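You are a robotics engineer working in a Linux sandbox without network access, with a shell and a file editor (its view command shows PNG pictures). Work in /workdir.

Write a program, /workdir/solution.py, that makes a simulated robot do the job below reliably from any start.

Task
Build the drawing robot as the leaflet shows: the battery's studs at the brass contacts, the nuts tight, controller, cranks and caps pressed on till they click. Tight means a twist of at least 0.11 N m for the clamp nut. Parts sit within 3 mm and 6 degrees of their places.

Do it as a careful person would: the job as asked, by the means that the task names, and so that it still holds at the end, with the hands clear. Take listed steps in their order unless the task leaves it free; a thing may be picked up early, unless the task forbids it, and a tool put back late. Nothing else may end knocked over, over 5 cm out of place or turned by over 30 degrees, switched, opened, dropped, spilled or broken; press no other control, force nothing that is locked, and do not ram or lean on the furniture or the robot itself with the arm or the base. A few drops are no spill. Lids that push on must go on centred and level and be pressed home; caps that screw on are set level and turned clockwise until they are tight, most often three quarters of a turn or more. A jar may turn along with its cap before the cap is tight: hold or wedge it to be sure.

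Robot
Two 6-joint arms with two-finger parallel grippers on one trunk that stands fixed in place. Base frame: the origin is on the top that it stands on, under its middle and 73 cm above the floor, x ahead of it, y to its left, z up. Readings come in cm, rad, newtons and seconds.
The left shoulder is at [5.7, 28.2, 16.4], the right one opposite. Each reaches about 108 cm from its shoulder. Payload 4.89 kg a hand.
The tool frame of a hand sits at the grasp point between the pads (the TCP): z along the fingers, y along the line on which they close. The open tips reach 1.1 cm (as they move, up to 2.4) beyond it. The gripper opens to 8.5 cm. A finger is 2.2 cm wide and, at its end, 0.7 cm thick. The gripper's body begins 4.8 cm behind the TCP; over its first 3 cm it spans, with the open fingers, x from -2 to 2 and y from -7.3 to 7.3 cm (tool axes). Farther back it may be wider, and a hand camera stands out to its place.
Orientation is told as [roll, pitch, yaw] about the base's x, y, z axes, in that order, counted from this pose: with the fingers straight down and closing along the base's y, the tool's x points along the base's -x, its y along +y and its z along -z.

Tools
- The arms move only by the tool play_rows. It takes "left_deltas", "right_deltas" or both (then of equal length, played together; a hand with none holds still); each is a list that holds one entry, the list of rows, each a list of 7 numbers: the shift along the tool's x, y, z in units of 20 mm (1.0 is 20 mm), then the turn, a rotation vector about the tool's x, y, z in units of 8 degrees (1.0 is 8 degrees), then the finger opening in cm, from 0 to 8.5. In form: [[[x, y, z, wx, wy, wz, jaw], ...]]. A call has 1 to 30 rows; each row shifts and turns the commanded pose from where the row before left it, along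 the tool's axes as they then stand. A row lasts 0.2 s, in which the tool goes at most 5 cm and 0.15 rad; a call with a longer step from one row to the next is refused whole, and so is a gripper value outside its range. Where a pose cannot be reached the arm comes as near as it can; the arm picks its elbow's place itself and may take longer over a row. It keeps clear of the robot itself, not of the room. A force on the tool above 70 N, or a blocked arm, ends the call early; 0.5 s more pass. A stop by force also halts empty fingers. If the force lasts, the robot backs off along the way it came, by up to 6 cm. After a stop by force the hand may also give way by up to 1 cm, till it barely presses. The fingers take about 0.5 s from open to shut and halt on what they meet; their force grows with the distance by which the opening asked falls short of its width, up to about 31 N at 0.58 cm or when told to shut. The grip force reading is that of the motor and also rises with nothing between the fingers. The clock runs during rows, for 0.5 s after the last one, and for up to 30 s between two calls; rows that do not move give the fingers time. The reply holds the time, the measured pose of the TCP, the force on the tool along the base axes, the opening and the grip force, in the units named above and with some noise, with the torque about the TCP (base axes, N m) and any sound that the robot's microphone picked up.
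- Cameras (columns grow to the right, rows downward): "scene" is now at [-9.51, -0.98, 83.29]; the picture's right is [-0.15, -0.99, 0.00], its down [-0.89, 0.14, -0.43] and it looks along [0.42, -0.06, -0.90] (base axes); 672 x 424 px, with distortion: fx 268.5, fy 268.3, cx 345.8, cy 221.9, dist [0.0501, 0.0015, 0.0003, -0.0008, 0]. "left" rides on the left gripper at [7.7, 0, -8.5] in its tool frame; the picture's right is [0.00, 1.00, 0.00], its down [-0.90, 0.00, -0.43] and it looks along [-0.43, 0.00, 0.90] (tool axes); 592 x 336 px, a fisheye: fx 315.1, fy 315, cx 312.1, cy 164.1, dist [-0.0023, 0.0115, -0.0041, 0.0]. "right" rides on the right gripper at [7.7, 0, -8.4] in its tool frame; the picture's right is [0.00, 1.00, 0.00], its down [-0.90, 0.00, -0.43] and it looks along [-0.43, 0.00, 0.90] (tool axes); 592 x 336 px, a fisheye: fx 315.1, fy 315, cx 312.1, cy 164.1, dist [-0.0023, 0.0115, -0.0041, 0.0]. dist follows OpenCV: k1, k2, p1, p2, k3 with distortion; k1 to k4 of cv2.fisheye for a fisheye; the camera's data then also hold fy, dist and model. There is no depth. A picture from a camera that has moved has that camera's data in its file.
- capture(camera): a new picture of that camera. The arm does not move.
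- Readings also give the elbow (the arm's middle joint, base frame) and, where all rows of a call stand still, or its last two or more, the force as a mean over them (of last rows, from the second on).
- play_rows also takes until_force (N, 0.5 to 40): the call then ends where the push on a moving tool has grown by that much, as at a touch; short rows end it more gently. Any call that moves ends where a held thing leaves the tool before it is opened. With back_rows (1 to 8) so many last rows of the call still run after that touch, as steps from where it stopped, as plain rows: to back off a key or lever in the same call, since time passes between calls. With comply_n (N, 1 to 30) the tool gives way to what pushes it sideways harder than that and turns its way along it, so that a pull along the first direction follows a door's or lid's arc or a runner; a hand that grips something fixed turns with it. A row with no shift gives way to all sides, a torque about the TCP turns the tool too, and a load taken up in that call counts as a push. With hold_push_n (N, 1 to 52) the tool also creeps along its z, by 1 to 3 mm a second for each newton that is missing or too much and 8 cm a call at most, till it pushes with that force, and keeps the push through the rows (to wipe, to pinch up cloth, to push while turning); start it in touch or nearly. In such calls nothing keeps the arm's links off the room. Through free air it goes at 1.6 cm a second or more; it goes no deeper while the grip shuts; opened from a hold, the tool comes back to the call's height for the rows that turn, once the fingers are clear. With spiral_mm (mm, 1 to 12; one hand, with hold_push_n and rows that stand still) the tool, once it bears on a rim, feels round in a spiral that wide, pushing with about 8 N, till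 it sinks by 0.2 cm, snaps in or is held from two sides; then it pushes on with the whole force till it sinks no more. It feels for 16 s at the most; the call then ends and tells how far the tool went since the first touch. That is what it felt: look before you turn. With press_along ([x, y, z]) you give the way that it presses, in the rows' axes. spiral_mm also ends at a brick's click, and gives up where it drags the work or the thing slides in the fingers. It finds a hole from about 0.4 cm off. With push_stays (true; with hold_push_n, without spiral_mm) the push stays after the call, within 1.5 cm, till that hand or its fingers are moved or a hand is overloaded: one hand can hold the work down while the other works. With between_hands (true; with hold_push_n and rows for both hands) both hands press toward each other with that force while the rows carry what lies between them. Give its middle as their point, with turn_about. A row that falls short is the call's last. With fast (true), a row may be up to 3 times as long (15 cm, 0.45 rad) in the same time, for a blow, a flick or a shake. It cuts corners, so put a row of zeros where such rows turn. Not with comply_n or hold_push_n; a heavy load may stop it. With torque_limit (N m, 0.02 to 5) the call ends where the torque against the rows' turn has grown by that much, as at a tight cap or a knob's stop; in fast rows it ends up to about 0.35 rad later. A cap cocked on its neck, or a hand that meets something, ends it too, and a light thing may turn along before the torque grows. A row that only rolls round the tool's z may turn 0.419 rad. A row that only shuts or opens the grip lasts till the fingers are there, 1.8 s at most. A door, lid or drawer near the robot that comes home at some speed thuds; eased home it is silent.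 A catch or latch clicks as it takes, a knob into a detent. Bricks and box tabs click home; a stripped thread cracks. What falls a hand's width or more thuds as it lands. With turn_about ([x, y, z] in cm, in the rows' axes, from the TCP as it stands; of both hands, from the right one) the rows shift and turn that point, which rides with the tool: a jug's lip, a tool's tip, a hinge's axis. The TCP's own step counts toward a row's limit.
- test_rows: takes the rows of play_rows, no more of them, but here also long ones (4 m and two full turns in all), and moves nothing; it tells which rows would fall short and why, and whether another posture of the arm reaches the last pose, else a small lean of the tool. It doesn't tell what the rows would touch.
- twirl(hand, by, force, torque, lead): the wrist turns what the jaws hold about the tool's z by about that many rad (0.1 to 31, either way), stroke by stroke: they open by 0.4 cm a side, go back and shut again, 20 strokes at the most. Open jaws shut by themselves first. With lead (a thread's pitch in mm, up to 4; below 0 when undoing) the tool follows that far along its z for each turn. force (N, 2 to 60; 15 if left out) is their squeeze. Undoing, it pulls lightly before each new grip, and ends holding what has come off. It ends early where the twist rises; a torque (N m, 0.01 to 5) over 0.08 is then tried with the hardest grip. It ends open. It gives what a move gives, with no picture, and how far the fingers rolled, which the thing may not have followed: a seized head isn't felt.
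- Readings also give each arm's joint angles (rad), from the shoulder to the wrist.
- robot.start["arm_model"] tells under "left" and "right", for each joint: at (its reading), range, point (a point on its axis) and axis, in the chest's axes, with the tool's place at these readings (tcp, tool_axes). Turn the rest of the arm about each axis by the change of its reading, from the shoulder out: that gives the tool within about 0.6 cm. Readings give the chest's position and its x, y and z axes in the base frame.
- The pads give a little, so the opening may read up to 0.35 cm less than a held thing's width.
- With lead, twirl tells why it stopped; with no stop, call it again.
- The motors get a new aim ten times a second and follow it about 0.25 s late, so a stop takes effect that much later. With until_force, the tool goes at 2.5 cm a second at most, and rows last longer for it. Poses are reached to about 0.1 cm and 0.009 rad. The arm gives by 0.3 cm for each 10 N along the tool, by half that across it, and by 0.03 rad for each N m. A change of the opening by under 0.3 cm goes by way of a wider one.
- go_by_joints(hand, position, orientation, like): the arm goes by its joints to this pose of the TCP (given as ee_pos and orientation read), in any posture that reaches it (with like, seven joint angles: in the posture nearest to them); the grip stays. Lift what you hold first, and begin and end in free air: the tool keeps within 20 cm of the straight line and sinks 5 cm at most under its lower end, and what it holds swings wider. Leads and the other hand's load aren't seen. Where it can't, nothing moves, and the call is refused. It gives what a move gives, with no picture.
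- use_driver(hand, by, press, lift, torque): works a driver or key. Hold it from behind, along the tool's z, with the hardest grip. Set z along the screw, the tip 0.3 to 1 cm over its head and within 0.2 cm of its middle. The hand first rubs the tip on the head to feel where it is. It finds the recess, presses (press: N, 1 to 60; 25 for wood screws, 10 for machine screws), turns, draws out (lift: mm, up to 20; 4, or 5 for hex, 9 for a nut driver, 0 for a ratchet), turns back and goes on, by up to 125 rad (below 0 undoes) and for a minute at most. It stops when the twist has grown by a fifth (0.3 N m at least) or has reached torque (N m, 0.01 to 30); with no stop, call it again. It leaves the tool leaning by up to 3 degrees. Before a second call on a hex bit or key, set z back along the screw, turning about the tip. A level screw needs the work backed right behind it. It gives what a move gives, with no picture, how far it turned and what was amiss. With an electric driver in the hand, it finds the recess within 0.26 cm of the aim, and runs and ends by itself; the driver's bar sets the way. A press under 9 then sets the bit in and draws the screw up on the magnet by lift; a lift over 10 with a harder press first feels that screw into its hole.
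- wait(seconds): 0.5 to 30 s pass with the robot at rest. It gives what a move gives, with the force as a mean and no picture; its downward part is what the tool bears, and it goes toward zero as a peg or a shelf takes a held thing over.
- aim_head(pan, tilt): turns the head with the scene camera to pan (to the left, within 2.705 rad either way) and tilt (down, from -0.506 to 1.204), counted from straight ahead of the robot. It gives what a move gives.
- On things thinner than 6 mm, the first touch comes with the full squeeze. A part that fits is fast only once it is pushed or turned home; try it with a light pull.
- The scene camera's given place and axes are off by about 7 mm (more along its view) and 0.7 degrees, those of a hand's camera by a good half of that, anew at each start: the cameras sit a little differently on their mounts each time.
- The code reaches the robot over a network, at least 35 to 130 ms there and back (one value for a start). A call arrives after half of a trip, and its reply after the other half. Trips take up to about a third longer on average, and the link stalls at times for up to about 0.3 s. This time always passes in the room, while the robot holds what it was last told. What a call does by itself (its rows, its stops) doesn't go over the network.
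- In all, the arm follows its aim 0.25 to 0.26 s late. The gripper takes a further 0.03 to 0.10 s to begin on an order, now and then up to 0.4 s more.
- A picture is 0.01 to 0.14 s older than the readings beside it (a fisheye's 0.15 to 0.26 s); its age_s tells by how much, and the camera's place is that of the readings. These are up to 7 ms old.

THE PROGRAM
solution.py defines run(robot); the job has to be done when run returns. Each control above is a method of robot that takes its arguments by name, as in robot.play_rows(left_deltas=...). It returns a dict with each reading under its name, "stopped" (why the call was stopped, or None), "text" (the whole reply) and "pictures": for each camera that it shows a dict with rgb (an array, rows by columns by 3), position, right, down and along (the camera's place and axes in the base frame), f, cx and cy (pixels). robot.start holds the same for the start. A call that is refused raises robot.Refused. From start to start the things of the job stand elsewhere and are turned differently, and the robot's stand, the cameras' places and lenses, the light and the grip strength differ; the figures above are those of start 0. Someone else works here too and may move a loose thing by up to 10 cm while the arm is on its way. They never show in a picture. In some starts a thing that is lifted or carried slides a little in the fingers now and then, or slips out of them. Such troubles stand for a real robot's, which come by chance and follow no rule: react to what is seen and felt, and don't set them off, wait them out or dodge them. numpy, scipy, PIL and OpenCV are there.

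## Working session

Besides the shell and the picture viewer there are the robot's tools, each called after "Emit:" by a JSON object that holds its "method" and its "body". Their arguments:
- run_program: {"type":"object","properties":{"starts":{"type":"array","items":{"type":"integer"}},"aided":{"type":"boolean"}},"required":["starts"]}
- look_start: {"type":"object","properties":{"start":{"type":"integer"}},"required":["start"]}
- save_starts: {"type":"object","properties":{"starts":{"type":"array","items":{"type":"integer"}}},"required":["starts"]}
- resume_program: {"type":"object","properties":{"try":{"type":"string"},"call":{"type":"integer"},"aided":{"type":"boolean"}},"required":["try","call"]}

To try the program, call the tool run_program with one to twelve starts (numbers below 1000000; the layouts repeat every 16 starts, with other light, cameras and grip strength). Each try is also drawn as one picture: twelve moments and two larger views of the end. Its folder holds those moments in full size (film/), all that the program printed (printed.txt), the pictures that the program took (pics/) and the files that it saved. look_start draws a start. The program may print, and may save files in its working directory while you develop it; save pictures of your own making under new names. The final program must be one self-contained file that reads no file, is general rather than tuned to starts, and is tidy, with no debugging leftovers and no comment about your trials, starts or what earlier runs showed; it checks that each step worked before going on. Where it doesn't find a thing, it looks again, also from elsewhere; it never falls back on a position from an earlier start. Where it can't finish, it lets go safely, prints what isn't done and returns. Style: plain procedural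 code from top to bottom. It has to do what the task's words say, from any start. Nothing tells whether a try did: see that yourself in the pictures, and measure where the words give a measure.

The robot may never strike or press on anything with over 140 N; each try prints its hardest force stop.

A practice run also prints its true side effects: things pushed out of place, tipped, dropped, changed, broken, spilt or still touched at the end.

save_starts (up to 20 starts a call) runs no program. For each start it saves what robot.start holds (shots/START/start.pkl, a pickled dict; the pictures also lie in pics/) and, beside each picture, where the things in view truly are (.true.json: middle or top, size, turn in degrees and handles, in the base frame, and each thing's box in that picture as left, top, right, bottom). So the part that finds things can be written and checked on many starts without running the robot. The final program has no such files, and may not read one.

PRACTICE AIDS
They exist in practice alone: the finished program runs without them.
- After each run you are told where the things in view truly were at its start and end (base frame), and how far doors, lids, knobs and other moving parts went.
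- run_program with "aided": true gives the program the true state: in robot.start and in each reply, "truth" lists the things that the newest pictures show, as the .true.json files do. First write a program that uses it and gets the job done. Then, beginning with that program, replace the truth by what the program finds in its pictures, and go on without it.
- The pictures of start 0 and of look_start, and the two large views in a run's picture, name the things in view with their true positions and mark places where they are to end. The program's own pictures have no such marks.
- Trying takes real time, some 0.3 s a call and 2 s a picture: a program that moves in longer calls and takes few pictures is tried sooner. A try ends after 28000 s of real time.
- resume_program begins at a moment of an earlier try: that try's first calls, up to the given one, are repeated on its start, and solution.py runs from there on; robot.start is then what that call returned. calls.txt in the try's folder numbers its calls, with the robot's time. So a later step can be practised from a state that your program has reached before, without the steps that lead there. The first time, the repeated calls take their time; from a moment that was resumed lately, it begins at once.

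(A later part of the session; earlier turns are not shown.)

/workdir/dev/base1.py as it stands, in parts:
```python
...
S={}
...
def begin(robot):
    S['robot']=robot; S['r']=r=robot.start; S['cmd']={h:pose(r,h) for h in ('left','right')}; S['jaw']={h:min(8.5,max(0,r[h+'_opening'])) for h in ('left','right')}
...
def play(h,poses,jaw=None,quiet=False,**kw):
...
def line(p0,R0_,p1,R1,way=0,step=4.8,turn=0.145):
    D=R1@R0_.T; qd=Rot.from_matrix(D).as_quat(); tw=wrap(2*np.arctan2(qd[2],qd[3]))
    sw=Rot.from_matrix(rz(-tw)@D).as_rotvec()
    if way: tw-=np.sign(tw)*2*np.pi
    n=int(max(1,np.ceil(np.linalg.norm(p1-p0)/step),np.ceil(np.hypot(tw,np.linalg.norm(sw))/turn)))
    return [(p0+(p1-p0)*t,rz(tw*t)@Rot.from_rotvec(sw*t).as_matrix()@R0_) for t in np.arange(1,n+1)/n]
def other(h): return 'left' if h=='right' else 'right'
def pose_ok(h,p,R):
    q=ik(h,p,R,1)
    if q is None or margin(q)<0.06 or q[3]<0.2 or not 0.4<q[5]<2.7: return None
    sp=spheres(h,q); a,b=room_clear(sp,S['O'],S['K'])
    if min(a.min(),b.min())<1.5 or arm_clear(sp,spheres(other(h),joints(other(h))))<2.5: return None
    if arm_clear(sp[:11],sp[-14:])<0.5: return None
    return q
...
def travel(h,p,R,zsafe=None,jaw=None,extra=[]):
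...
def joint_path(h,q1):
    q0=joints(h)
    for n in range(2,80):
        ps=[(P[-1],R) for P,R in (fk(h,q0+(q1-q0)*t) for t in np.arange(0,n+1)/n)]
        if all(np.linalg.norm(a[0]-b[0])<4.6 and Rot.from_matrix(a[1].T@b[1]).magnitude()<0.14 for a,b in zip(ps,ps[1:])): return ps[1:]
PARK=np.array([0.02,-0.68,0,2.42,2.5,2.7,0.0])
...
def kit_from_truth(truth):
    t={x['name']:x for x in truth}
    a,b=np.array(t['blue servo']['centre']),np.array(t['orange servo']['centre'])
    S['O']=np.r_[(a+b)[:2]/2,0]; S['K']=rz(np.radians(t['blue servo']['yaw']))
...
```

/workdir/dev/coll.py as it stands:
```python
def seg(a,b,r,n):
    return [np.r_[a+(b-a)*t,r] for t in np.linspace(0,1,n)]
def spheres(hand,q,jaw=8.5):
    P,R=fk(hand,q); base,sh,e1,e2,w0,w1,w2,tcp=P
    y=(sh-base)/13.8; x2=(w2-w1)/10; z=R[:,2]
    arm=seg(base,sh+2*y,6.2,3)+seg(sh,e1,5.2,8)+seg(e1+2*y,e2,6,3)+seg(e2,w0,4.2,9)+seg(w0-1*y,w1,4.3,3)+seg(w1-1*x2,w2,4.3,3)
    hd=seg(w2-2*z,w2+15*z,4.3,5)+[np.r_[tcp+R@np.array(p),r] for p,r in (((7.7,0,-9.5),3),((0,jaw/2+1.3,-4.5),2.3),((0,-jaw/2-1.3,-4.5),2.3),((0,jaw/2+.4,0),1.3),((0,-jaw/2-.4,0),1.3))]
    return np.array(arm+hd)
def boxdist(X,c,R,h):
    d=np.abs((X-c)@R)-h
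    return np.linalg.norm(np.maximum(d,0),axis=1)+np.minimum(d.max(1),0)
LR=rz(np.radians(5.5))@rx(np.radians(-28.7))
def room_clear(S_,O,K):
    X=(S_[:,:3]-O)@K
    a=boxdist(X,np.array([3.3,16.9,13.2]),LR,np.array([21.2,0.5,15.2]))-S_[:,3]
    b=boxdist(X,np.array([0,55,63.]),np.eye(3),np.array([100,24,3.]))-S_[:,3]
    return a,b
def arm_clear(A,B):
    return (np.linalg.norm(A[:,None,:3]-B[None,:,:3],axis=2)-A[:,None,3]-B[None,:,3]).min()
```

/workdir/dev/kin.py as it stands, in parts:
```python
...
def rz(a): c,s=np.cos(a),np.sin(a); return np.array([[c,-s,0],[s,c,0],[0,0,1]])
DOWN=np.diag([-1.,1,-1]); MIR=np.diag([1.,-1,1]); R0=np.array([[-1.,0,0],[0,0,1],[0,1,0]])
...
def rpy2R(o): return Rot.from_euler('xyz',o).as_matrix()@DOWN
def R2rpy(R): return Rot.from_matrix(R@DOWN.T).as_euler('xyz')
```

```bash
cd /workdir/dev; cat > e5.py <<'E'
def run(robot):
    begin(robot); kit_from_truth(robot.start['truth']); O,K=S['O'],S['K']
    h='right' if K[0,0]>0 else 'left'
    play(other(h),joint_path(other(h),PARK))
    az=np.arctan2(*(O[:2]-[6,-42 if h=='right' else 42])[::-1])
    R=rz(az+np.pi)@DOWN
    if pose_ok(h,O+K@[0,-9,12],R) is None: R=rz(az)@DOWN
    travel(h,O+K@[0,-8.5,12],R,zsafe=16,jaw=0)
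    out=[]
    def step(tag,d,w=(0,0,0),n=1,**kw):
        p,Rc=S['cmd'][h]; Rn=Rot.from_rotvec(w).as_matrix()@Rc
        r=play(h,[(p+d,Rn)]*n,quiet=True,**kw)
        out.append(dict(tag=tag,cmd=S['cmd'][h][0].tolist(),R=S['cmd'][h][1].tolist(),p=r[h+'_ee_pos'],o=r[h+'_orientation'],q=r[h+'_joint angles']))
    for i in range(5): step('zero',np.zeros(3))
    for i in range(30): step('x',np.array([0.015,0,0]))
    for i in range(20): step('-x',np.array([-0.015,0,0]))
    for i in range(25): step('z',np.array([0,0,-0.015]))
    for i in range(20): step('wz',np.zeros(3),(0,0,0.0012))
    for i in range(20): step('wx',np.zeros(3),(0.0012,0,0))
    for i in range(10): step('ud',np.array([0,0,0.5*(-1)**i]))
    for i in range(10): step('Z',np.array([0,0,-0.2]))
    for i in range(10): step('Zf',np.array([0,0,-0.2]),until_force=3)
    for i in range(10): step('Zc',np.array([0,0,0.2]),comply_n=3)
    json.dump(out,open('out.json','w'))
E
cat kin.py coll.py base1.py e5.py > ../solution.py
```

```text
(no output)
```

Emit:
{"method": "run_program", "body": {"starts": [1], "aided": true}}

```text
start 1: the program ran to its end; ended at 132 s after 162 calls; force stops 0; side effects: none; picture: runs/009_start1/film.png
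truly, at the start (base frame, cm): blue servo middle [42.4, -20.5, 3.3], turned 135.0 degrees; blue link middle [58.0, -30.4, 1.4], turned 45.0 degrees; orange servo middle [19.1, 2.8, 3.3], turned 135.0 degrees; orange link middle [9.2, 18.4, 1.4], turned 45.0 degrees; servo bar middle [66.8, -12.4, 1.4], turned 135.0 degrees; elbow spacer middle [19.1, 18.4, 1.4], turned 135.0 degrees; drawing tile middle [31.8, 17.0, 1.5], turned 135.0 degrees; pen carriage middle [24.7, 22.6, 3.9], turned 135.0 degrees; plotter pen middle [19.8, 27.6, 5.6], turned 135.0 degrees; block battery middle [62.2, -18.4, 1.8], turned -135.0 degrees; plotter controller middle [55.5, -8.1, 1.7], turned 135.0 degrees; clamp nut middle [48.4, -28.6, 1.6], turned 135.0 degrees; clamp nut middle [11.0, 8.8, 1.6], turned 135.0 degrees; blue crank middle [49.8, -15.8, 2.3], turned 135.0 degrees; orange crank middle [23.8, 10.2, 2.8], turned 135.0 degrees; blue elbow cap middle [54.1, -25.1, 1.6], turned 135.0 degrees
truly, at the end (base frame, cm): blue servo middle [42.4, -20.5, 3.3], turned 135.0 degrees; blue link middle [58.0, -30.4, 1.4], turned 45.0 degrees; orange servo middle [19.1, 2.8, 3.3], turned 135.0 degrees; orange link middle [9.2, 18.4, 1.4], turned 45.0 degrees; servo bar middle [66.8, -12.4, 1.4], turned 135.0 degrees; elbow spacer middle [19.1, 18.4, 1.4], turned 135.0 degrees; drawing tile middle [31.8, 17.0, 1.5], turned 135.0 degrees; pen carriage middle [24.7, 22.6, 3.9], turned 135.0 degrees; plotter pen middle [19.8, 27.6, 5.6], turned 135.0 degrees; block battery middle [62.2, -18.4, 1.8], turned -135.0 degrees; plotter controller middle [55.5, -8.1, 1.7], turned 135.0 degrees; clamp nut middle [48.4, -28.6, 1.6], turned 135.0 degrees; clamp nut middle [11.0, 8.8, 1.6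], turned 135.0 degrees; blue crank middle [49.8, -15.8, 2.3], turned 135.0 degrees; orange crank middle [23.8, 10.2, 2.8], turned 135.0 degrees; blue elbow cap middle [54.1, -25.1, 1.6], turned 135.0 degrees
2.4 right n 9 cmd [ 32.454 -49.951  42.238] err [-0.064 -0.039 -0.088] [ 0.004 -0.001  0.007] F [-1.4, -0.2, 0.0] jaw 8.51 0.1 
6.0 left n 15 cmd [36.76 -2.84 12.  ] err [0.02 0.1  0.15] [0.004 0.002 0.001] F [0.3, 0.5, 0.6] jaw 0.0 30.7
```

```bash
cd /workdir/dev; cat > t10.py <<'E'
from kin import *
import json,glob,matplotlib
E
python3 -c "import matplotlib" ; python3 - <<'E'
import sys; sys.path.insert(0,'/workdir/dev')
from kin import *
import json,glob
np.set_printoptions(precision=3,suppress=True,linewidth=200)
o=json.load(open(sorted(glob.glob('/workdir/runs/*_start1/out.json'))[-1]))
c0=np.array(o[0]['cmd']); R0_=np.array(o[0]['R']); q0=np.array(o[0]['q']); last=None
print(c0,o[0]['p'],o[0]['o'],q0)
for i,e in enumerate(o):
    p=np.array(e['p']); w=Rot.from_matrix(rpy2R(e['o'])@R0_.T).as_rotvec()*1e3; wc=Rot.from_matrix(np.array(e['R'])@R0_.T).as_rotvec()*1e3
    if last is None or np.abs(p-last[0]).max()>0.025 or np.abs(w-last[1]).max()>2.2:
        print(i,e['tag'],np.round((np.array(e['cmd'])-c0)*100).astype(int),np.round(wc).astype(int),'->',np.round((p-c0)*100).astype(int),np.round(w).astype(int),np.round((np.array(e['q'])-q0)*1e3).astype(int)[[0,1,3,4,5,6]]); last=p,w
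E
```

```text
[36.76 -2.84 12.  ] [36.77, -2.74, 12.1] [0.0, -0.002, 2.021] [0.719 0.234 0.    1.915 2.147 1.571 2.74 ]
0 zero [0 0 0] [0 0 0] -> [ 1 10 10] [ 2  1 -3] [0 0 0 0 0 0]
6 x [3 0 0] [0 0 0] -> [1 0 8] [ 3  1 -3] [ 2  2 -2 -2  0  2]
7 x [5 0 0] [0 0 0] -> [11 -2  8] [ 3  1 -3] [ 0  3 -4 -2  0  0]
11 x [11  0  0] [0 0 0] -> [  9 -14  10] [ 3  1 -3] [ 2  5 -7 -2  0  2]
15 x [17  0  0] [0 0 0] -> [15 -6  6] [ 1  3 -3] [ 0  5 -6 -2  0  0]
23 x [29  0  0] [0 0 0] -> [20 -8  1] [ 2  1 -3] [ 0  7 -6  0  0  0]
26 x [33  0  0] [0 0 0] -> [ 26 -14   3] [ 2  1 -3] [ 0  9 -9 -2  0  0]
27 x [35  0  0] [0 0 0] -> [ 38 -13   2] [ 3  1 -3] [ -2  10 -11  -2   0   0]
31 x [41  0  0] [0 0 0] -> [ 37 -13  14] [ 2  1 -3] [ -2   9 -13  -4   0   0]
33 x [44  0  0] [0 0 0] -> [ 47 -13  11] [ 3  1 -3] [ -2  10 -14  -4   0  -2]
36 -x [42  0  0] [0 0 0] -> [ 38 -16   2] [ 2  1 -3] [ -2  10 -11  -2   0   0]
38 -x [39  0  0] [0 0 0] -> [ 31 -13   5] [ 2  1 -3] [ 0  9 -9 -2  0  0]
45 -x [29  0  0] [0 0 0] -> [ 21 -12   6] [ 2  1 -3] [ 2  7 -7 -2  0  2]
50 -x [21  0  0] [0 0 0] -> [23 -3  6] [ 2  1 -3] [ 0  5 -6  0  0  0]
53 -x [17  0  0] [0 0 0] -> [ 9 -2  4] [ 2  1 -3] [ 0  3 -4  0  0  2]
57 z [15  0 -5] [0 0 0] -> [12  0 -6] [ 2  1 -3] [ 0  5 -2  2  0  0]
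58 z [15  0 -6] [0 0 0] -> [ 11 -12  -6] [ 3  1 -3] [ 2  7 -6  2  0  2]
62 z [ 15   0 -12] [0 0 0] -> [  9 -11 -18] [ 2  1 -3] [ 2  9 -4  5  0  2]
63 z [ 15   0 -14] [0 0 0] -> [ 12  -1 -16] [ 2  1 -3] [0 7 0 5 0 0]
66 z [ 15   0 -18] [0 0 0] -> [ 10 -11 -17] [ 3  1 -3] [ 2  9 -4  5  0  2]
68 z [ 15   0 -21] [0 0 0] -> [ 11 -11 -29] [ 2  1 -3] [ 2 10 -2  7  0  2]
72 z [ 15   0 -27] [0 0 0] -> [ 11  -1 -38] [ 2  1 -3] [ 0 10  1 10  0  0]
79 z [ 15   0 -38] [0 0 0] -> [ 10 -12 -38] [ 3  1 -3] [ 2 12  0 10  0  2]
80 wz [ 15   0 -38] [0 0 1] -> [ 10 -11 -49] [ 3  1 -3] [ 2 14  0 12  0  2]
83 wz [ 15   0 -38] [0 0 5] -> [  9 -11 -49] [2 1 6] [ 2 14  1 14  0 11]
88 wz [ 15   0 -38] [ 0  0 11] -> [ 22  -1 -48] [2 1 6] [-2 12  1 14  0  9]
89 wz [ 15   0 -38] [ 0  0 12] -> [ 16  -6 -50] [2 1 6] [ 0 12  1 14  0  9]
90 wz [ 15   0 -38] [ 0  0 13] -> [ 16  -5 -46] [ 2  1 15] [ 0 12  1 12  0 18]
97 wz [ 15   0 -38] [ 0  0 22] -> [ 16  -5 -46] [ 1  0 23] [ 0 12  1 12  0 28]
106 wx [ 15   0 -38] [ 8  0 24] -> [ 16  -6 -48] [10  2 23] [ 4 16 -6  5  7 30]
112 wx [ 15   0 -38] [16  0 24] -> [ 17  -7 -34] [10  2 23] [ 4 14 -6  2  7 30]
113 wx [ 15   0 -38] [17  0 24] -> [ 16  -8 -36] [19  0 23] [  7  17 -11  -5  14  33]
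116 wx [ 15   0 -38] [20  0 24] -> [ 17  -7 -48] [19  0 23] [  7  19 -11  -4  14  33]
120 ud [15  0 12] [24  0 24] -> [16  0  7] [18 -1 23] [  7  10 -14 -16  14  33]
121 ud [ 15   0 -38] [24  0 24] -> [ 14  -4 -45] [19  0 23] [ 7 17 -9 -5 14 33]
122 ud [15  0 12] [24  0 24] -> [24 -5  1] [19  0 23] [  5  12 -16 -16  14  32]
123 ud [ 15   0 -38] [24  0 24] -> [ 22  -7 -46] [19  0 23] [  5  19 -11  -4  14  33]
124 ud [15  0 12] [24  0 24] -> [21 -4  4] [19  0 23] [  5  10 -16 -16  14  33]
125 ud [ 15   0 -38] [24  0 24] -> [ 14  -3 -49] [19  0 23] [ 7 17 -9 -4 14 33]
126 ud [15  0 12] [24  0 24] -> [ 6 -1  4] [19  0 23] [  7   9 -13 -14  14  35]
127 ud [ 15   0 -38] [24  0 24] -> [  4   0 -52] [19  0 23] [ 7 17 -7 -2 14 35]
128 ud [15  0 12] [24  0 24] -> [11 -3 10] [19  0 23] [  7   9 -14 -16  14  33]
129 ud [ 15   0 -38] [24  0 24] -> [  9  -2 -49] [19  0 23] [ 7 17 -7 -4 14 33]
130 Z [ 15   0 -58] [24  0 24] -> [ 11  -3 -67] [19  0 23] [ 7 19 -6  3 14 33]
131 Z [ 15   0 -78] [24  0 24] -> [ 11  -3 -87] [19  0 23] [ 7 23 -2  8 14 33]
132 Z [ 15   0 -98] [24  0 24] -> [   8   -1 -108] [19  0 23] [ 7 26  0 14 14 33]
133 Z [  15    0 -118] [24  0 24] -> [  11   -2 -128] [19  0 23] [ 7 28  1 19 14 33]
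134 Z [  15    0 -138] [24  0 24] -> [  10   -1 -143] [19  0 23] [ 7 30  3 22 14 33]
135 Z [  15    0 -158] [24  0 24] -> [  10  -13 -163] [19  0 23] [ 9 35  5 28 14 35]
136 Z [  15    0 -178] [24  0 24] -> [  18  -13 -187] [19  0 23] [ 7 40  5 33 14 33]
137 Z [  15    0 -198] [24  0 24] -> [   7  -13 -205] [19  0 23] [ 9 42  8 38 14 35]
138 Z [  15    0 -218] [24  0 24] -> [  14   -1 -233] [19  0 23] [ 7 44 14 45 14 33]
139 Z [  15    0 -238] [24  0 24] -> [  14    9 -255] [19  0 23] [ 5 45 17 52 14 32]
140 Zf [  15    0 -258] [24  0 24] -> [  14    4 -266] [19  0 23] [ 5 49 19 56 14 32]
141 Zf [  15    0 -278] [24  0 24] -> [  14    5 -294] [19  0 23] [ 5 52 21 63 14 32]
142 Zf [  15    0 -298] [24  0 24] -> [  13   -6 -303] [19  0 23] [ 7 56 21 64 14 33]
143 Zf [  15    0 -318] [24  0 24] -> [  13    0 -324] [19  0 23] [ 7 57 24 70 14 33]
144 Zf [  15    0 -338] [24  0 24] -> [  14   -2 -345] [19  0 23] [ 7 61 26 75 14 33]
145 Zf [  15    0 -358] [24  0 24] -> [  12    0 -367] [19  0 23] [ 7 64 28 80 14 33]
146 Zf [  15    0 -378] [24  0 24] -> [  13   -3 -382] [19  0 23] [ 7 66 29 85 14 33]
147 Zf [  15    0 -398] [24  0 24] -> [  14   -1 -401] [19  0 23] [ 7 70 31 91 14 33]
148 Zf [  15    0 -418] [24  0 24] -> [  13   -3 -421] [19  0 23] [ 7 73 35 96 14 33]
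149 Zf [  15    0 -438] [24  0 24] -> [  16    0 -442] [19  0 23] [  7  77  36 101  14  33]
150 Zc [  15    0 -418] [24  0 24] -> [  14   -2 -420] [19  0 23] [ 7 73 35 96 14 33]
151 Zc [  15    0 -398] [24  0 24] -> [  13   -2 -403] [19  0 23] [ 7 70 33 91 14 33]
152 Zc [  15    0 -378] [24  0 24] -> [  12   -1 -383] [19  0 23] [ 7 66 29 85 14 33]
153 Zc [  15    0 -358] [24  0 24] -> [  14   -1 -364] [19  0 23] [ 7 63 28 80 14 33]
154 Zc [  15    0 -338] [24  0 24] -> [  15   -1 -343] [19  0 23] [ 7 61 26 75 14 33]
155 Zc [  15    0 -318] [24  0 24] -> [  15   -2 -325] [19  0 23] [ 7 57 24 70 14 33]
156 Zc [  15    0 -298] [24  0 24] -> [  12   -1 -304] [19  0 23] [ 7 54 22 64 14 33]
157 Zc [  15    0 -278] [24  0 24] -> [  14    0 -282] [19  0 23] [ 7 50 19 59 14 33]
158 Zc [  15    0 -258] [24  0 24] -> [  13   -3 -262] [19  0 23] [ 7 49 17 54 14 33]
159 Zc [  15    0 -238] [24  0 24] -> [  14   -2 -244] [19  0 23] [ 7 45 15 49 14 33]Traceback (most recent call last):
  File "<string>", line 1, in <module>
    import matplotlib
ModuleNotFoundError: No module named 'matplotlib'
```

```bash
cd /workdir/dev; cat > e6.py <<'E'
def run(robot):
    begin(robot); kit_from_truth(robot.start['truth']); O,K=S['O'],S['K']
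    h='right' if K[0,0]>0 else 'left'
    play(other(h),joint_path(other(h),PARK),quiet=True)
    az=np.arctan2(*(O[:2]-[6,-42 if h=='right' else 42])[::-1])
    R=rz(az+np.pi/2)@DOWN
    if pose_ok(h,O+K@[0,-9,12],R) is None: R=rz(az)@DOWN
    travel(h,O+K@[0,-8.5,16],R,zsafe=16,jaw=0)
    out=[]; rng=np.random.default_rng(1)
    def rec(tag,r): out.append(dict(tag=tag,cmd=S['cmd'][h][0].tolist(),R=S['cmd'][h][1].tolist(),p=r[h+'_ee_pos'],o=r[h+'_orientation'],q=r[h+'_joint angles'],t=r['time_s']))
    for k in range(7):
        for mode,kw,n in (('plain',{},1),('until',dict(until_force=5),1),('comply',dict(comply_n=30),1),('plain4',{},4),('until4',dict(until_force=5),4)):
            P=O+K@([0,-9,15]+rng.uniform(-3,3,3)*[1,1,.2]); Rn=rz(rng.uniform(-.2,.2))@R
            rec(mode+'0',play(h,line(*S['cmd'][h],P,Rn)+[(P,Rn)],quiet=True))
            for i in range(4 if n==1 else 2):
                p=S['cmd'][h][0]; rec(mode+'.%d'%(i+1),play(h,[(p-[0,0,0.2*(j+1)],Rn) for j in range(n)],quiet=True,**kw))
    json.dump(out,open('out.json','w'))
E
cat kin.py coll.py base1.py e6.py > ../solution.py
```

```text
(no output)
```

Emit:
{"method": "run_program", "body": {"starts": [1,0], "aided": true}}

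```text
start 1: the program ran to its end; ended at 149 s after 149 calls; force stops 0; side effects: none; picture: runs/010_start1/film.png
truly, at the start (base frame, cm): blue servo middle [42.4, -20.5, 3.3], turned 135.0 degrees; blue link middle [58.0, -30.4, 1.4], turned 45.0 degrees; orange servo middle [19.1, 2.8, 3.3], turned 135.0 degrees; orange link middle [9.2, 18.4, 1.4], turned 45.0 degrees; servo bar middle [66.8, -12.4, 1.4], turned 135.0 degrees; elbow spacer middle [19.1, 18.4, 1.4], turned 135.0 degrees; drawing tile middle [31.8, 17.0, 1.5], turned 135.0 degrees; pen carriage middle [24.7, 22.6, 3.9], turned 135.0 degrees; plotter pen middle [19.8, 27.6, 5.6], turned 135.0 degrees; block battery middle [62.2, -18.4, 1.8], turned -135.0 degrees; plotter controller middle [55.5, -8.1, 1.7], turned 135.0 degrees; clamp nut middle [48.4, -28.6, 1.6], turned 135.0 degrees; clamp nut middle [11.0, 8.8, 1.6], turned 135.0 degrees; blue crank middle [49.8, -15.8, 2.3], turned 135.0 degrees; orange crank middle [23.8, 10.2, 2.8], turned 135.0 degrees; blue elbow cap middle [54.1, -25.1, 1.6], turned 135.0 degrees
truly, at the end (base frame, cm): blue servo middle [42.4, -20.5, 3.3], turned 135.0 degrees; blue link middle [58.0, -30.4, 1.4], turned 45.0 degrees; orange servo middle [19.1, 2.8, 3.3], turned 135.0 degrees; orange link middle [9.2, 18.4, 1.4], turned 45.0 degrees; servo bar middle [66.8, -12.4, 1.4], turned 135.0 degrees; elbow spacer middle [19.1, 18.4, 1.4], turned 135.0 degrees; drawing tile middle [31.8, 17.0, 1.5], turned 135.0 degrees; pen carriage middle [24.7, 22.6, 3.9], turned 135.0 degrees; plotter pen middle [19.8, 27.6, 5.6], turned 135.0 degrees; block battery middle [62.2, -18.4, 1.8], turned -135.0 degrees; plotter controller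 middle [55.5, -8.1, 1.7], turned 135.0 degrees; clamp nut middle [48.4, -28.6, 1.6], turned 135.0 degrees; clamp nut middle [11.0, 8.8, 1.6], turned 135.0 degrees; blue crank middle [49.8, -15.8, 2.3], turned 135.0 degrees; orange crank middle [23.8, 10.2, 2.8], turned 135.0 degrees; blue elbow cap middle [54.1, -25.1, 1.6], turned 135.0 degrees
4.5 left n 7 cmd [36.76 -2.84 16.  ] err [-0.15 -0.1   0.21] [-0.001 -0.003 -0.001] F [0.5, 0.5, 0.5] jaw 0.0 30.7

start 0: the program ran to its end; ended at 146 s after 149 calls; force stops 0; side effects: none; picture: runs/010_start0/film.png
truly, at the start (base frame, cm): blue servo middle [14.8, -7.1, 3.3], turned 45.0 degrees; blue link middle [4.9, -22.6, 1.4], turned -45.0 degrees; orange servo middle [38.2, 16.3, 3.3], turned 45.0 degrees; orange link middle [53.7, 26.2, 1.4], turned -45.0 degrees; servo bar middle [23.0, -31.5, 1.4], turned 45.0 degrees; elbow spacer middle [53.7, 16.3, 1.4], turned 45.0 degrees; drawing tile middle [52.3, 3.5, 1.5], turned 45.0 degrees; pen carriage middle [58.0, 10.6, 3.9], turned 45.0 degrees; plotter pen middle [62.9, 15.6, 5.6], turned 45.0 degrees; block battery middle [17.0, -26.9, 1.8], turned 135.0 degrees; plotter controller middle [27.2, -20.2, 1.7], turned 45.0 degrees; clamp nut middle [6.7, -13.1, 1.6], turned 45.0 degrees; clamp nut middle [44.2, 24.4, 1.6], turned 45.0 degrees; blue crank middle [19.6, -14.4, 2.3], turned 45.0 degrees; orange crank middle [45.5, 11.5, 2.8], turned 45.0 degrees; blue elbow cap middle [10.3, -18.7, 1.6], turned 45.0 degrees
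truly, at the end (base frame, cm): blue servo middle [14.8, -7.1, 3.3], turned 45.0 degrees; blue link middle [4.9, -22.6, 1.4], turned -45.0 degrees; orange servo middle [38.2, 16.3, 3.3], turned 45.0 degrees; orange link middle [53.7, 26.2, 1.4], turned -45.0 degrees; servo bar middle [23.0, -31.5, 1.4], turned 45.0 degrees; elbow spacer middle [53.7, 16.3, 1.4], turned 45.0 degrees; drawing tile middle [52.3, 3.5, 1.5], turned 45.0 degrees; pen carriage middle [58.0, 10.6, 3.9], turned 45.0 degrees; plotter pen middle [62.9, 15.6, 5.6], turned 45.0 degrees; block battery middle [17.0, -26.9, 1.8], turned 135.0 degrees; plotter controller middle [27.2, -20.2, 1.7], turned 45.0 degrees; clamp nut middle [6.7, -13.1, 1.6], turned 45.0 degrees; clamp nut middle [44.2, 24.4, 1.6], turned 45.0 degrees; blue crank middle [19.6, -14.4, 2.3], turned 45.0 degrees; orange crank middle [45.5, 11.5, 2.8], turned 45.0 degrees; blue elbow cap middle [10.3, -18.7, 1.6], turned 45.0 degrees
6.8 right n 19 cmd [32.51 -1.41 16.  ] err [ 0.06  0.06 -0.01] [ 0.002 -0.003 -0.003] F [0.9, 0.5, 0.6] jaw 0.01 25.1
```

```bash
cd /workdir/dev; python3 - <<'E'
from kin import *
import json,glob
np.set_printoptions(precision=3,suppress=True,linewidth=200)
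d=sorted(glob.glob('/workdir/runs/*/out.json'))[-2:]
for f in d:
    o=json.load(open(f)); by={}
    for e in o: by.setdefault(e['tag'],[]).append(np.r_[np.array(e['p'])-e['cmd'],Rot.from_matrix(rpy2R(e['o'])@np.array(e['R']).T).as_rotvec()*10])
    print(f)
    for k,v in by.items(): v=np.array(v); print('%9s'%k,np.round(v.mean(0)*100).astype(int),np.round(v.std(0)*100).astype(int),np.round(v[:,0]*100).astype(int),np.round(v[:,1]*100).astype(int))
E
```

```text
/workdir/runs/010_start0/out.json
   plain0 [ 11 -15   0   0  -1  -1] [12 11  7  2  2  3] [-8  9 -4 16 29 19 17] [  9 -19 -14 -13 -21 -26 -24]
  plain.1 [ 13 -17   0   0  -1  -1] [10 12  7  2  1  3] [-4  9  8 11 30 18 18] [ 10 -20 -15 -26 -21 -23 -24]
  plain.2 [ 13 -17   1   0  -1  -1] [8 7 6 2 1 3] [ 1 10  5 12 28 18 16] [ -4 -16 -11 -19 -20 -24 -24]
  plain.3 [ 15 -18  -1   0  -1  -1] [8 9 8 2 1 3] [-2 20  9 19 26 17 17] [ -2 -15 -11 -19 -31 -24 -24]
  plain.4 [ 16 -19   0   0  -1  -1] [ 9 12  7  2  1  3] [-2 21  8 18 27 19 18] [  0 -15 -10 -18 -32 -36 -24]
   until0 [ 17 -19  -4   0  -1  -1] [ 7  7 10  2  1  2] [10 14  7 31 21 19 18] [-18  -7 -14 -26 -20 -29 -18]
  until.1 [ 18 -20  -3   0  -1  -1] [8 8 9 2 1 2] [10 14  7 32 16 19 27] [-14  -8 -13 -24 -30 -29 -19]
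  until.2 [ 18 -19  -2  -1  -1  -1] [9 9 9 2 1 2] [12 14  4 33 19 18 25] [ -5  -8 -13 -24 -26 -30 -27]
  until.3 [ 18 -21  -2  -1  -1  -1] [ 7 11  9  2  1  2] [10 13 17 32 12 19 24] [ -5  -6 -16 -26 -28 -37 -27]
  until.4 [ 15 -18  -1  -1  -1  -1] [ 9 10 10  2  1  2] [ 5 14  6 35 12 17 19] [ -4  -8 -13 -16 -25 -34 -29]
  comply0 [ 16 -19   0   1  -1  -1] [7 9 8 2 1 2] [19  8 28 20 19  8  8] [ -4 -14 -19 -12 -29 -29 -29]
 comply.1 [ 16 -20   0   0  -1  -1] [7 9 9 1 2 2] [16 10 28 23 19  9  7] [ -4 -15 -20 -12 -30 -29 -30]
 comply.2 [ 16 -20  -1   0  -1  -1] [8 8 7 2 2 2] [16  9 30 23 19  7  9] [ -7 -13 -21 -14 -28 -27 -30]
 comply.3 [ 16 -21   0   0  -1  -1] [8 9 9 2 2 2] [15 10 30 20 21  7  6] [ -4 -13 -21 -22 -28 -28 -29]
 comply.4 [ 17 -21   0   1  -1  -1] [7 7 9 2 2 2] [19 12 30 20 20  7 10] [-10 -13 -19 -22 -27 -28 -29]
  plain40 [ 12 -24   1   0   0  -2] [ 7  8 10  2  2  1] [ 1 18 21 14  2 17  9] [-11 -22 -19 -26 -37 -24 -29]
 plain4.1 [ 16 -19   2   0   1  -2] [ 6 11  9  2  2  1] [16 13 23 27  9 17 10] [ -2  -9 -13 -17 -36 -24 -29]
 plain4.2 [ 17 -18  -1   0   1  -2] [9 9 8 3 2 1] [11 14 37 19 18 12  8] [ -4  -7 -19 -17 -34 -21 -21]
  until40 [ 15 -20   7   0  -1  -1] [ 9 11 10  3  2  2] [14 10 31 26 12  6 10] [-10  -3 -17 -16 -33 -29 -32]
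 until4.1 [ 19 -22   0  -1   0  -1] [ 8 10 10  3  2  3] [17 10 33 26 22 12 11] [-16  -9 -14 -18 -31 -29 -39]
 until4.2 [ 14 -22  -1  -1   0  -1] [8 8 8 2 2 2] [ 9  6 27 20 17 14  5] [-13 -13 -23 -14 -32 -28 -31]
/workdir/runs/010_start1/out.json
   plain0 [ 4 -6  9 -2 -1  0] [12  7  6  2  1  2] [-15  21  13  -2  10  -5  10] [  5  -8  -2 -16  -6  -1 -15]
  plain.1 [ 5 -8  9 -1 -1 -1] [11  7  7  2  1  2] [-14  23  14   0   7  -3   8] [  5  -9  -2 -14 -16  -5 -16]
  plain.2 [ 5 -6 10 -2 -1 -1] [7 6 6 2 1 2] [-3 13 13 -1  9 -3  8] [  3  -8   0  -5  -7  -7 -17]
  plain.3 [ 6 -7  8 -1 -1 -1] [7 6 5 2 1 2] [-3 12 14  6 10 -3 10] [  3  -3 -12  -6 -10  -6 -17]
  plain.4 [ 6 -7  7 -2 -1 -1] [6 6 7 2 1 2] [-3 12 14  6  9 -2  9] [  3  -3 -11  -6  -7  -8 -17]
   until0 [ 3 -3  5 -2  0  0] [ 7 13  7  2  2  2] [ 2  6 17 -9  2 -2  2] [ 22   9  -8   2 -13 -13 -18]
  until.1 [ 3 -9  5 -2  0  0] [ 7 11  7  2  1  2] [ 0  8 17 -7  3 -3  0] [  8   2  -9 -10 -12 -16 -29]
  until.2 [  6 -11   4  -2   0   0] [10  5  8  2  1  2] [11  8 27 -3  2 -4 -1] [  0  -8 -10 -10 -14 -15 -18]
  until.3 [  5 -11   6  -2   0   0] [9 5 6 2 1 2] [ 8  7 25  1  3 -4 -2] [ -1  -8  -9 -12 -15 -14 -17]
  until.4 [  6 -11   5  -2   0   0] [8 6 7 3 2 2] [ 9  8 24 -2  4 -3  1] [ -1  -8 -10 -10 -14 -15 -21]
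  comply0 [  6 -10   7  -2  -1  -1] [7 7 6 3 1 3] [11 17  5  7 -6 -1  8] [  1  -7 -15 -11  -5 -11 -23]
 comply.1 [  6 -12   5  -2   0  -1] [7 7 8 2 1 3] [ 9 17  7 10 -8  0  6] [  1  -7 -16 -11 -15 -13 -24]
 comply.2 [  6 -12   6  -2   0  -1] [7 7 8 2 1 3] [10 17  5  8 -7  1  6] [  0  -4 -12 -11 -15 -15 -25]
 comply.3 [  6 -12   7  -2  -1  -1] [7 7 8 2 1 3] [12 17  6  8 -6 -2  7] [ -1  -6 -13  -9 -15 -14 -26]
 comply.4 [  6 -12   7  -2   0  -1] [6 8 8 2 1 3] [ 8 17  5  7 -4  0  7] [  1  -5 -14 -10 -16 -15 -26]
  plain40 [  5 -14  12  -1  -1   0] [6 7 9 2 2 3] [-2 18  8  1  2  3  5] [-14  -1 -16 -10 -25 -12 -20]
 plain4.1 [  6 -14   9  -1  -1   0] [4 7 7 2 1 3] [ 9 11  6  4 -2  4  9] [ -8  -6 -18  -5 -19 -23 -21]
 plain4.2 [  6 -13   5  -1  -1   0] [5 7 7 2 2 3] [13 11  6  4  1 -3  7] [ -7  -4  -4 -16 -20 -19 -22]
  until40 [  2 -14   5  -2  -1   1] [13 11 10  2  1  2] [  3  25   7   5 -19  -2  -7] [ -1   2 -16 -15 -32 -17 -19]
 until4.1 [  2 -12   7  -2  -1   0] [10 10  8  2  1  1] [  3  21   0   9 -14  -2   0] [ -3   5 -10 -12 -27 -19 -16]
 until4.2 [  6 -11   7  -1  -2   0] [5 6 6 2 1 1] [ 9 11  3  8  0 -1 13] [ -1  -5  -8 -15 -21 -12 -17]
```

```bash
cd /workdir/dev; python3 - <<'E'
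from kin import *
import json,glob
np.set_printoptions(precision=3,suppress=True,linewidth=220)
d=sorted(glob.glob('/workdir/runs/*/out.json'))[-3:]
for f in d:
    o=json.load(open(f)); P=np.array([e['p'] for e in o]); Q=np.array([e['o'] for e in o])
    print(f)
    for k in range(3):
        per=np.linspace(0.05,0.3,2500); a=np.abs(np.exp(2j*np.pi*P[:,k][None]/per[:,None]).mean(1)); print(k,per[a.argmax()].round(4),a.max().round(2),np.bincount(np.rint(P[:,k]*100).astype(int)%10))
    print(np.unique(Q[:,0]),np.unique(Q[:,1]),np.unique(np.round(np.degrees(Q[:,2]),1)))
o=json.load(open(d[-2]))
for e in o[21:63]: print('%9s'%e['tag'],np.array(e['cmd']),np.array(e['p']),R2rpy(np.array(e['R']))[2].round(3),e['o'],e['t'])
E
```

```text
/workdir/runs/009_start1/out.json
0 0.3 0.56 [15  3 30 14  4 13 19 27 22 13]
1 0.3 0.52 [13 19  4 33 28 32 14  0  4 13]
2 0.2693 0.49 [11 13 26 18 36 14 22  8 10  2]
[-0.009 -0.003  0.     0.002] [-0.017 -0.016 -0.01  -0.003 -0.002 -0.001] [115.8 116.3 116.8 117.3]
/workdir/runs/010_start0/out.json
0 0.1496 0.27 [14 22 12 16 19 14 11  6 12 21]
1 0.2116 0.24 [17 18 10 13 15  4 16 19 15 20]
2 0.1972 0.24 [15 16  9 17 16 18 16 19  7 14]
[-0.004 -0.003 -0.002 -0.001  0.     0.001  0.002  0.004] [-0.004 -0.002  0.     0.001  0.002  0.003  0.004  0.005] [145.2 146.1 146.2 146.4 146.6 147.5 148.6 148.7 149.2 149.3 149.4 149.6 149.7 150.5 150.8 151.1 153.2 154.  154.3 155.1 155.6 155.7 155.9 156.4 157.  158.  159.4 159.5 161.  161.3 161.9 162.2 162.7 164.7 164.8 165.7
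 166.2 166.3 167.3]
/workdir/runs/010_start1/out.json
0 0.0943 0.38 [28 15 16 19  8 11 15  7 15 13]
1 0.2875 0.31 [15 15 14 20 20 12 15 10 15 11]
2 0.0701 0.18 [14 19 11  7 14 14 19 15 15 19]
[-0.005 -0.004 -0.003 -0.002 -0.001  0.     0.002  0.004  0.005] [-0.004 -0.003 -0.002  0.     0.001  0.002] [14.9 15.  15.8 15.9 16.2 16.5 17.2 17.3 17.6 18.3 19.  19.1 19.3 20.4 20.5 20.6 20.9 23.  23.8 24.  25.  25.1 25.2 25.8 25.9 26.  26.7 26.8 27.5 27.6 29.1 29.2 31.  31.1 31.2 31.5 31.6 32.3 32.4 34.9 35.  35.6 36.
 36.8 36.9]
   plain0 [34.858 -1.633 14.982] [34.95 -1.82 14.97] 2.919 [0.002, 0.0, 2.92] 27.6
  plain.1 [34.858 -1.633 14.782] [34.95 -1.83 14.74] 2.919 [0.0, 0.0, 2.92] 28.4
  plain.2 [34.858 -1.633 14.582] [34.96 -1.79 14.6 ] 2.919 [0.0, 0.0, 2.92] 29.1
  plain.3 [34.858 -1.633 14.382] [35.06 -1.78 14.4 ] 2.919 [0.0, 0.0, 2.92] 29.9
  plain.4 [34.858 -1.633 14.182] [35.07 -1.78 14.16] 2.919 [0.0, 0.0, 2.92] 30.7
   until0 [33.869  1.148 15.049] [34.01  1.08 14.93] 2.638 [0.002, 0.002, 2.637] 31.8
  until.1 [33.869  1.148 14.849] [34.01  1.07 14.71] 2.638 [0.002, 0.002, 2.637] 32.6
  until.2 [33.869  1.148 14.649] [34.01  1.07 14.56] 2.638 [0.002, 0.002, 2.637] 33.4
  until.3 [33.869  1.148 14.449] [34.    1.09 14.35] 2.638 [0.002, 0.002, 2.637] 34.1
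  until.4 [33.869  1.148 14.249] [34.01  1.07 14.16] 2.638 [0.002, 0.002, 2.637] 34.9
  comply0 [29.431 -1.21  15.019] [29.51 -1.35 15.02] 2.574 [-0.002, 0.002, 2.574] 36.0
 comply.1 [29.431 -1.21  14.819] [29.53 -1.36 14.81] 2.574 [0.0, 0.002, 2.574] 36.8
 comply.2 [29.431 -1.21  14.619] [29.52 -1.34 14.63] 2.574 [0.0, 0.002, 2.574] 37.5
 comply.3 [29.431 -1.21  14.419] [29.53 -1.34 14.4 ] 2.574 [0.0, 0.002, 2.574] 38.3
 comply.4 [29.431 -1.21  14.219] [29.55 -1.34 14.2 ] 2.574 [0.0, 0.002, 2.574] 39.0
  plain40 [32.214 -0.066 15.136] [32.39 -0.29 15.15] 2.894 [0.002, 0.0, 2.892] 40.4
 plain4.1 [32.214 -0.066 14.336] [32.34 -0.16 14.31] 2.894 [0.002, 0.0, 2.892] 41.8
 plain4.2 [32.214 -0.066 13.536] [32.35 -0.14 13.61] 2.894 [0.002, 0.0, 2.892] 43.1
  until40 [30.789 -3.596 14.951] [30.89 -3.63 14.99] 2.552 [0.002, 0.002, 2.55] 44.5
 until4.1 [30.789 -3.596 14.151] [30.89 -3.69 14.1 ] 2.552 [0.002, 0.002, 2.552] 45.8
 until4.2 [30.789 -3.596 13.351] [30.85 -3.73 13.42] 2.552 [0.002, 0.002, 2.552] 47.2
   plain0 [31.967  0.332 15.112] [31.93  0.19 15.05] 2.631 [0.002, 0.003, 2.627] 48.2
  plain.1 [31.967  0.332 14.912] [32.05  0.18 14.84] 2.631 [0.002, 0.001, 2.627] 48.9
  plain.2 [31.967  0.332 14.712] [32.02  0.22 14.68] 2.631 [0.002, 0.001, 2.627] 49.7
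  plain.3 [31.967  0.332 14.512] [32.06  0.22 14.43] 2.631 [0.002, 0.001, 2.627] 50.4
  plain.4 [31.967  0.332 14.312] [32.05  0.23 14.29] 2.631 [0.002, 0.001, 2.627] 51.2
   until0 [34.266 -0.282 15.013] [34.34 -0.42 14.97] 2.828 [0.0, 0.002, 2.826] 52.4
  until.1 [34.266 -0.282 14.813] [34.34 -0.41 14.74] 2.828 [0.001, 0.002, 2.826] 53.1
  until.2 [34.266 -0.282 14.613] [34.31 -0.41 14.54] 2.828 [0.001, 0.002, 2.826] 53.9
  until.3 [34.266 -0.282 14.413] [34.44 -0.44 14.34] 2.828 [0.001, 0.002, 2.826] 54.6
  until.4 [34.266 -0.282 14.213] [34.33 -0.41 14.18] 2.828 [0.001, 0.002, 2.826] 55.4
  comply0 [30.014 -1.902 15.22 ] [30.29 -2.09 15.1 ] 2.842 [0.0, 0.002, 2.839] 56.4
 comply.1 [30.014 -1.902 15.02 ] [30.29 -2.1  14.84] 2.842 [0.002, 0.0, 2.839] 57.1
 comply.2 [30.014 -1.902 14.82 ] [30.31 -2.11 14.7 ] 2.842 [0.002, 0.0, 2.839] 57.9
 comply.3 [30.014 -1.902 14.62 ] [30.31 -2.11 14.42] 2.842 [0.002, 0.0, 2.839] 58.6
 comply.4 [30.014 -1.902 14.42 ] [30.31 -2.09 14.24] 2.842 [0.002, 0.0, 2.839] 59.4
  plain40 [30.273 -1.789 14.63 ] [30.48 -1.98 14.48] 2.56 [0.002, 0.0, 2.559] 60.5
 plain4.1 [30.273 -1.789 13.83 ] [30.5  -1.92 13.69] 2.56 [0.002, 0.0, 2.559] 61.9
 plain4.2 [30.273 -1.789 13.03 ] [30.64 -1.98 12.85] 2.56 [0.002, 0.0, 2.559] 63.3
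  until40 [32.838  1.276 15.452] [33.15  1.11 15.37] 2.716 [0.004, 0.002, 2.717] 64.4
 until4.1 [32.838  1.276 14.652] [33.17  1.14 14.5 ] 2.716 [0.004, 0.002, 2.716] 65.8
 until4.2 [32.838  1.276 13.852] [33.11  1.05 13.71] 2.716 [0.002, 0.002, 2.716] 67.1
```

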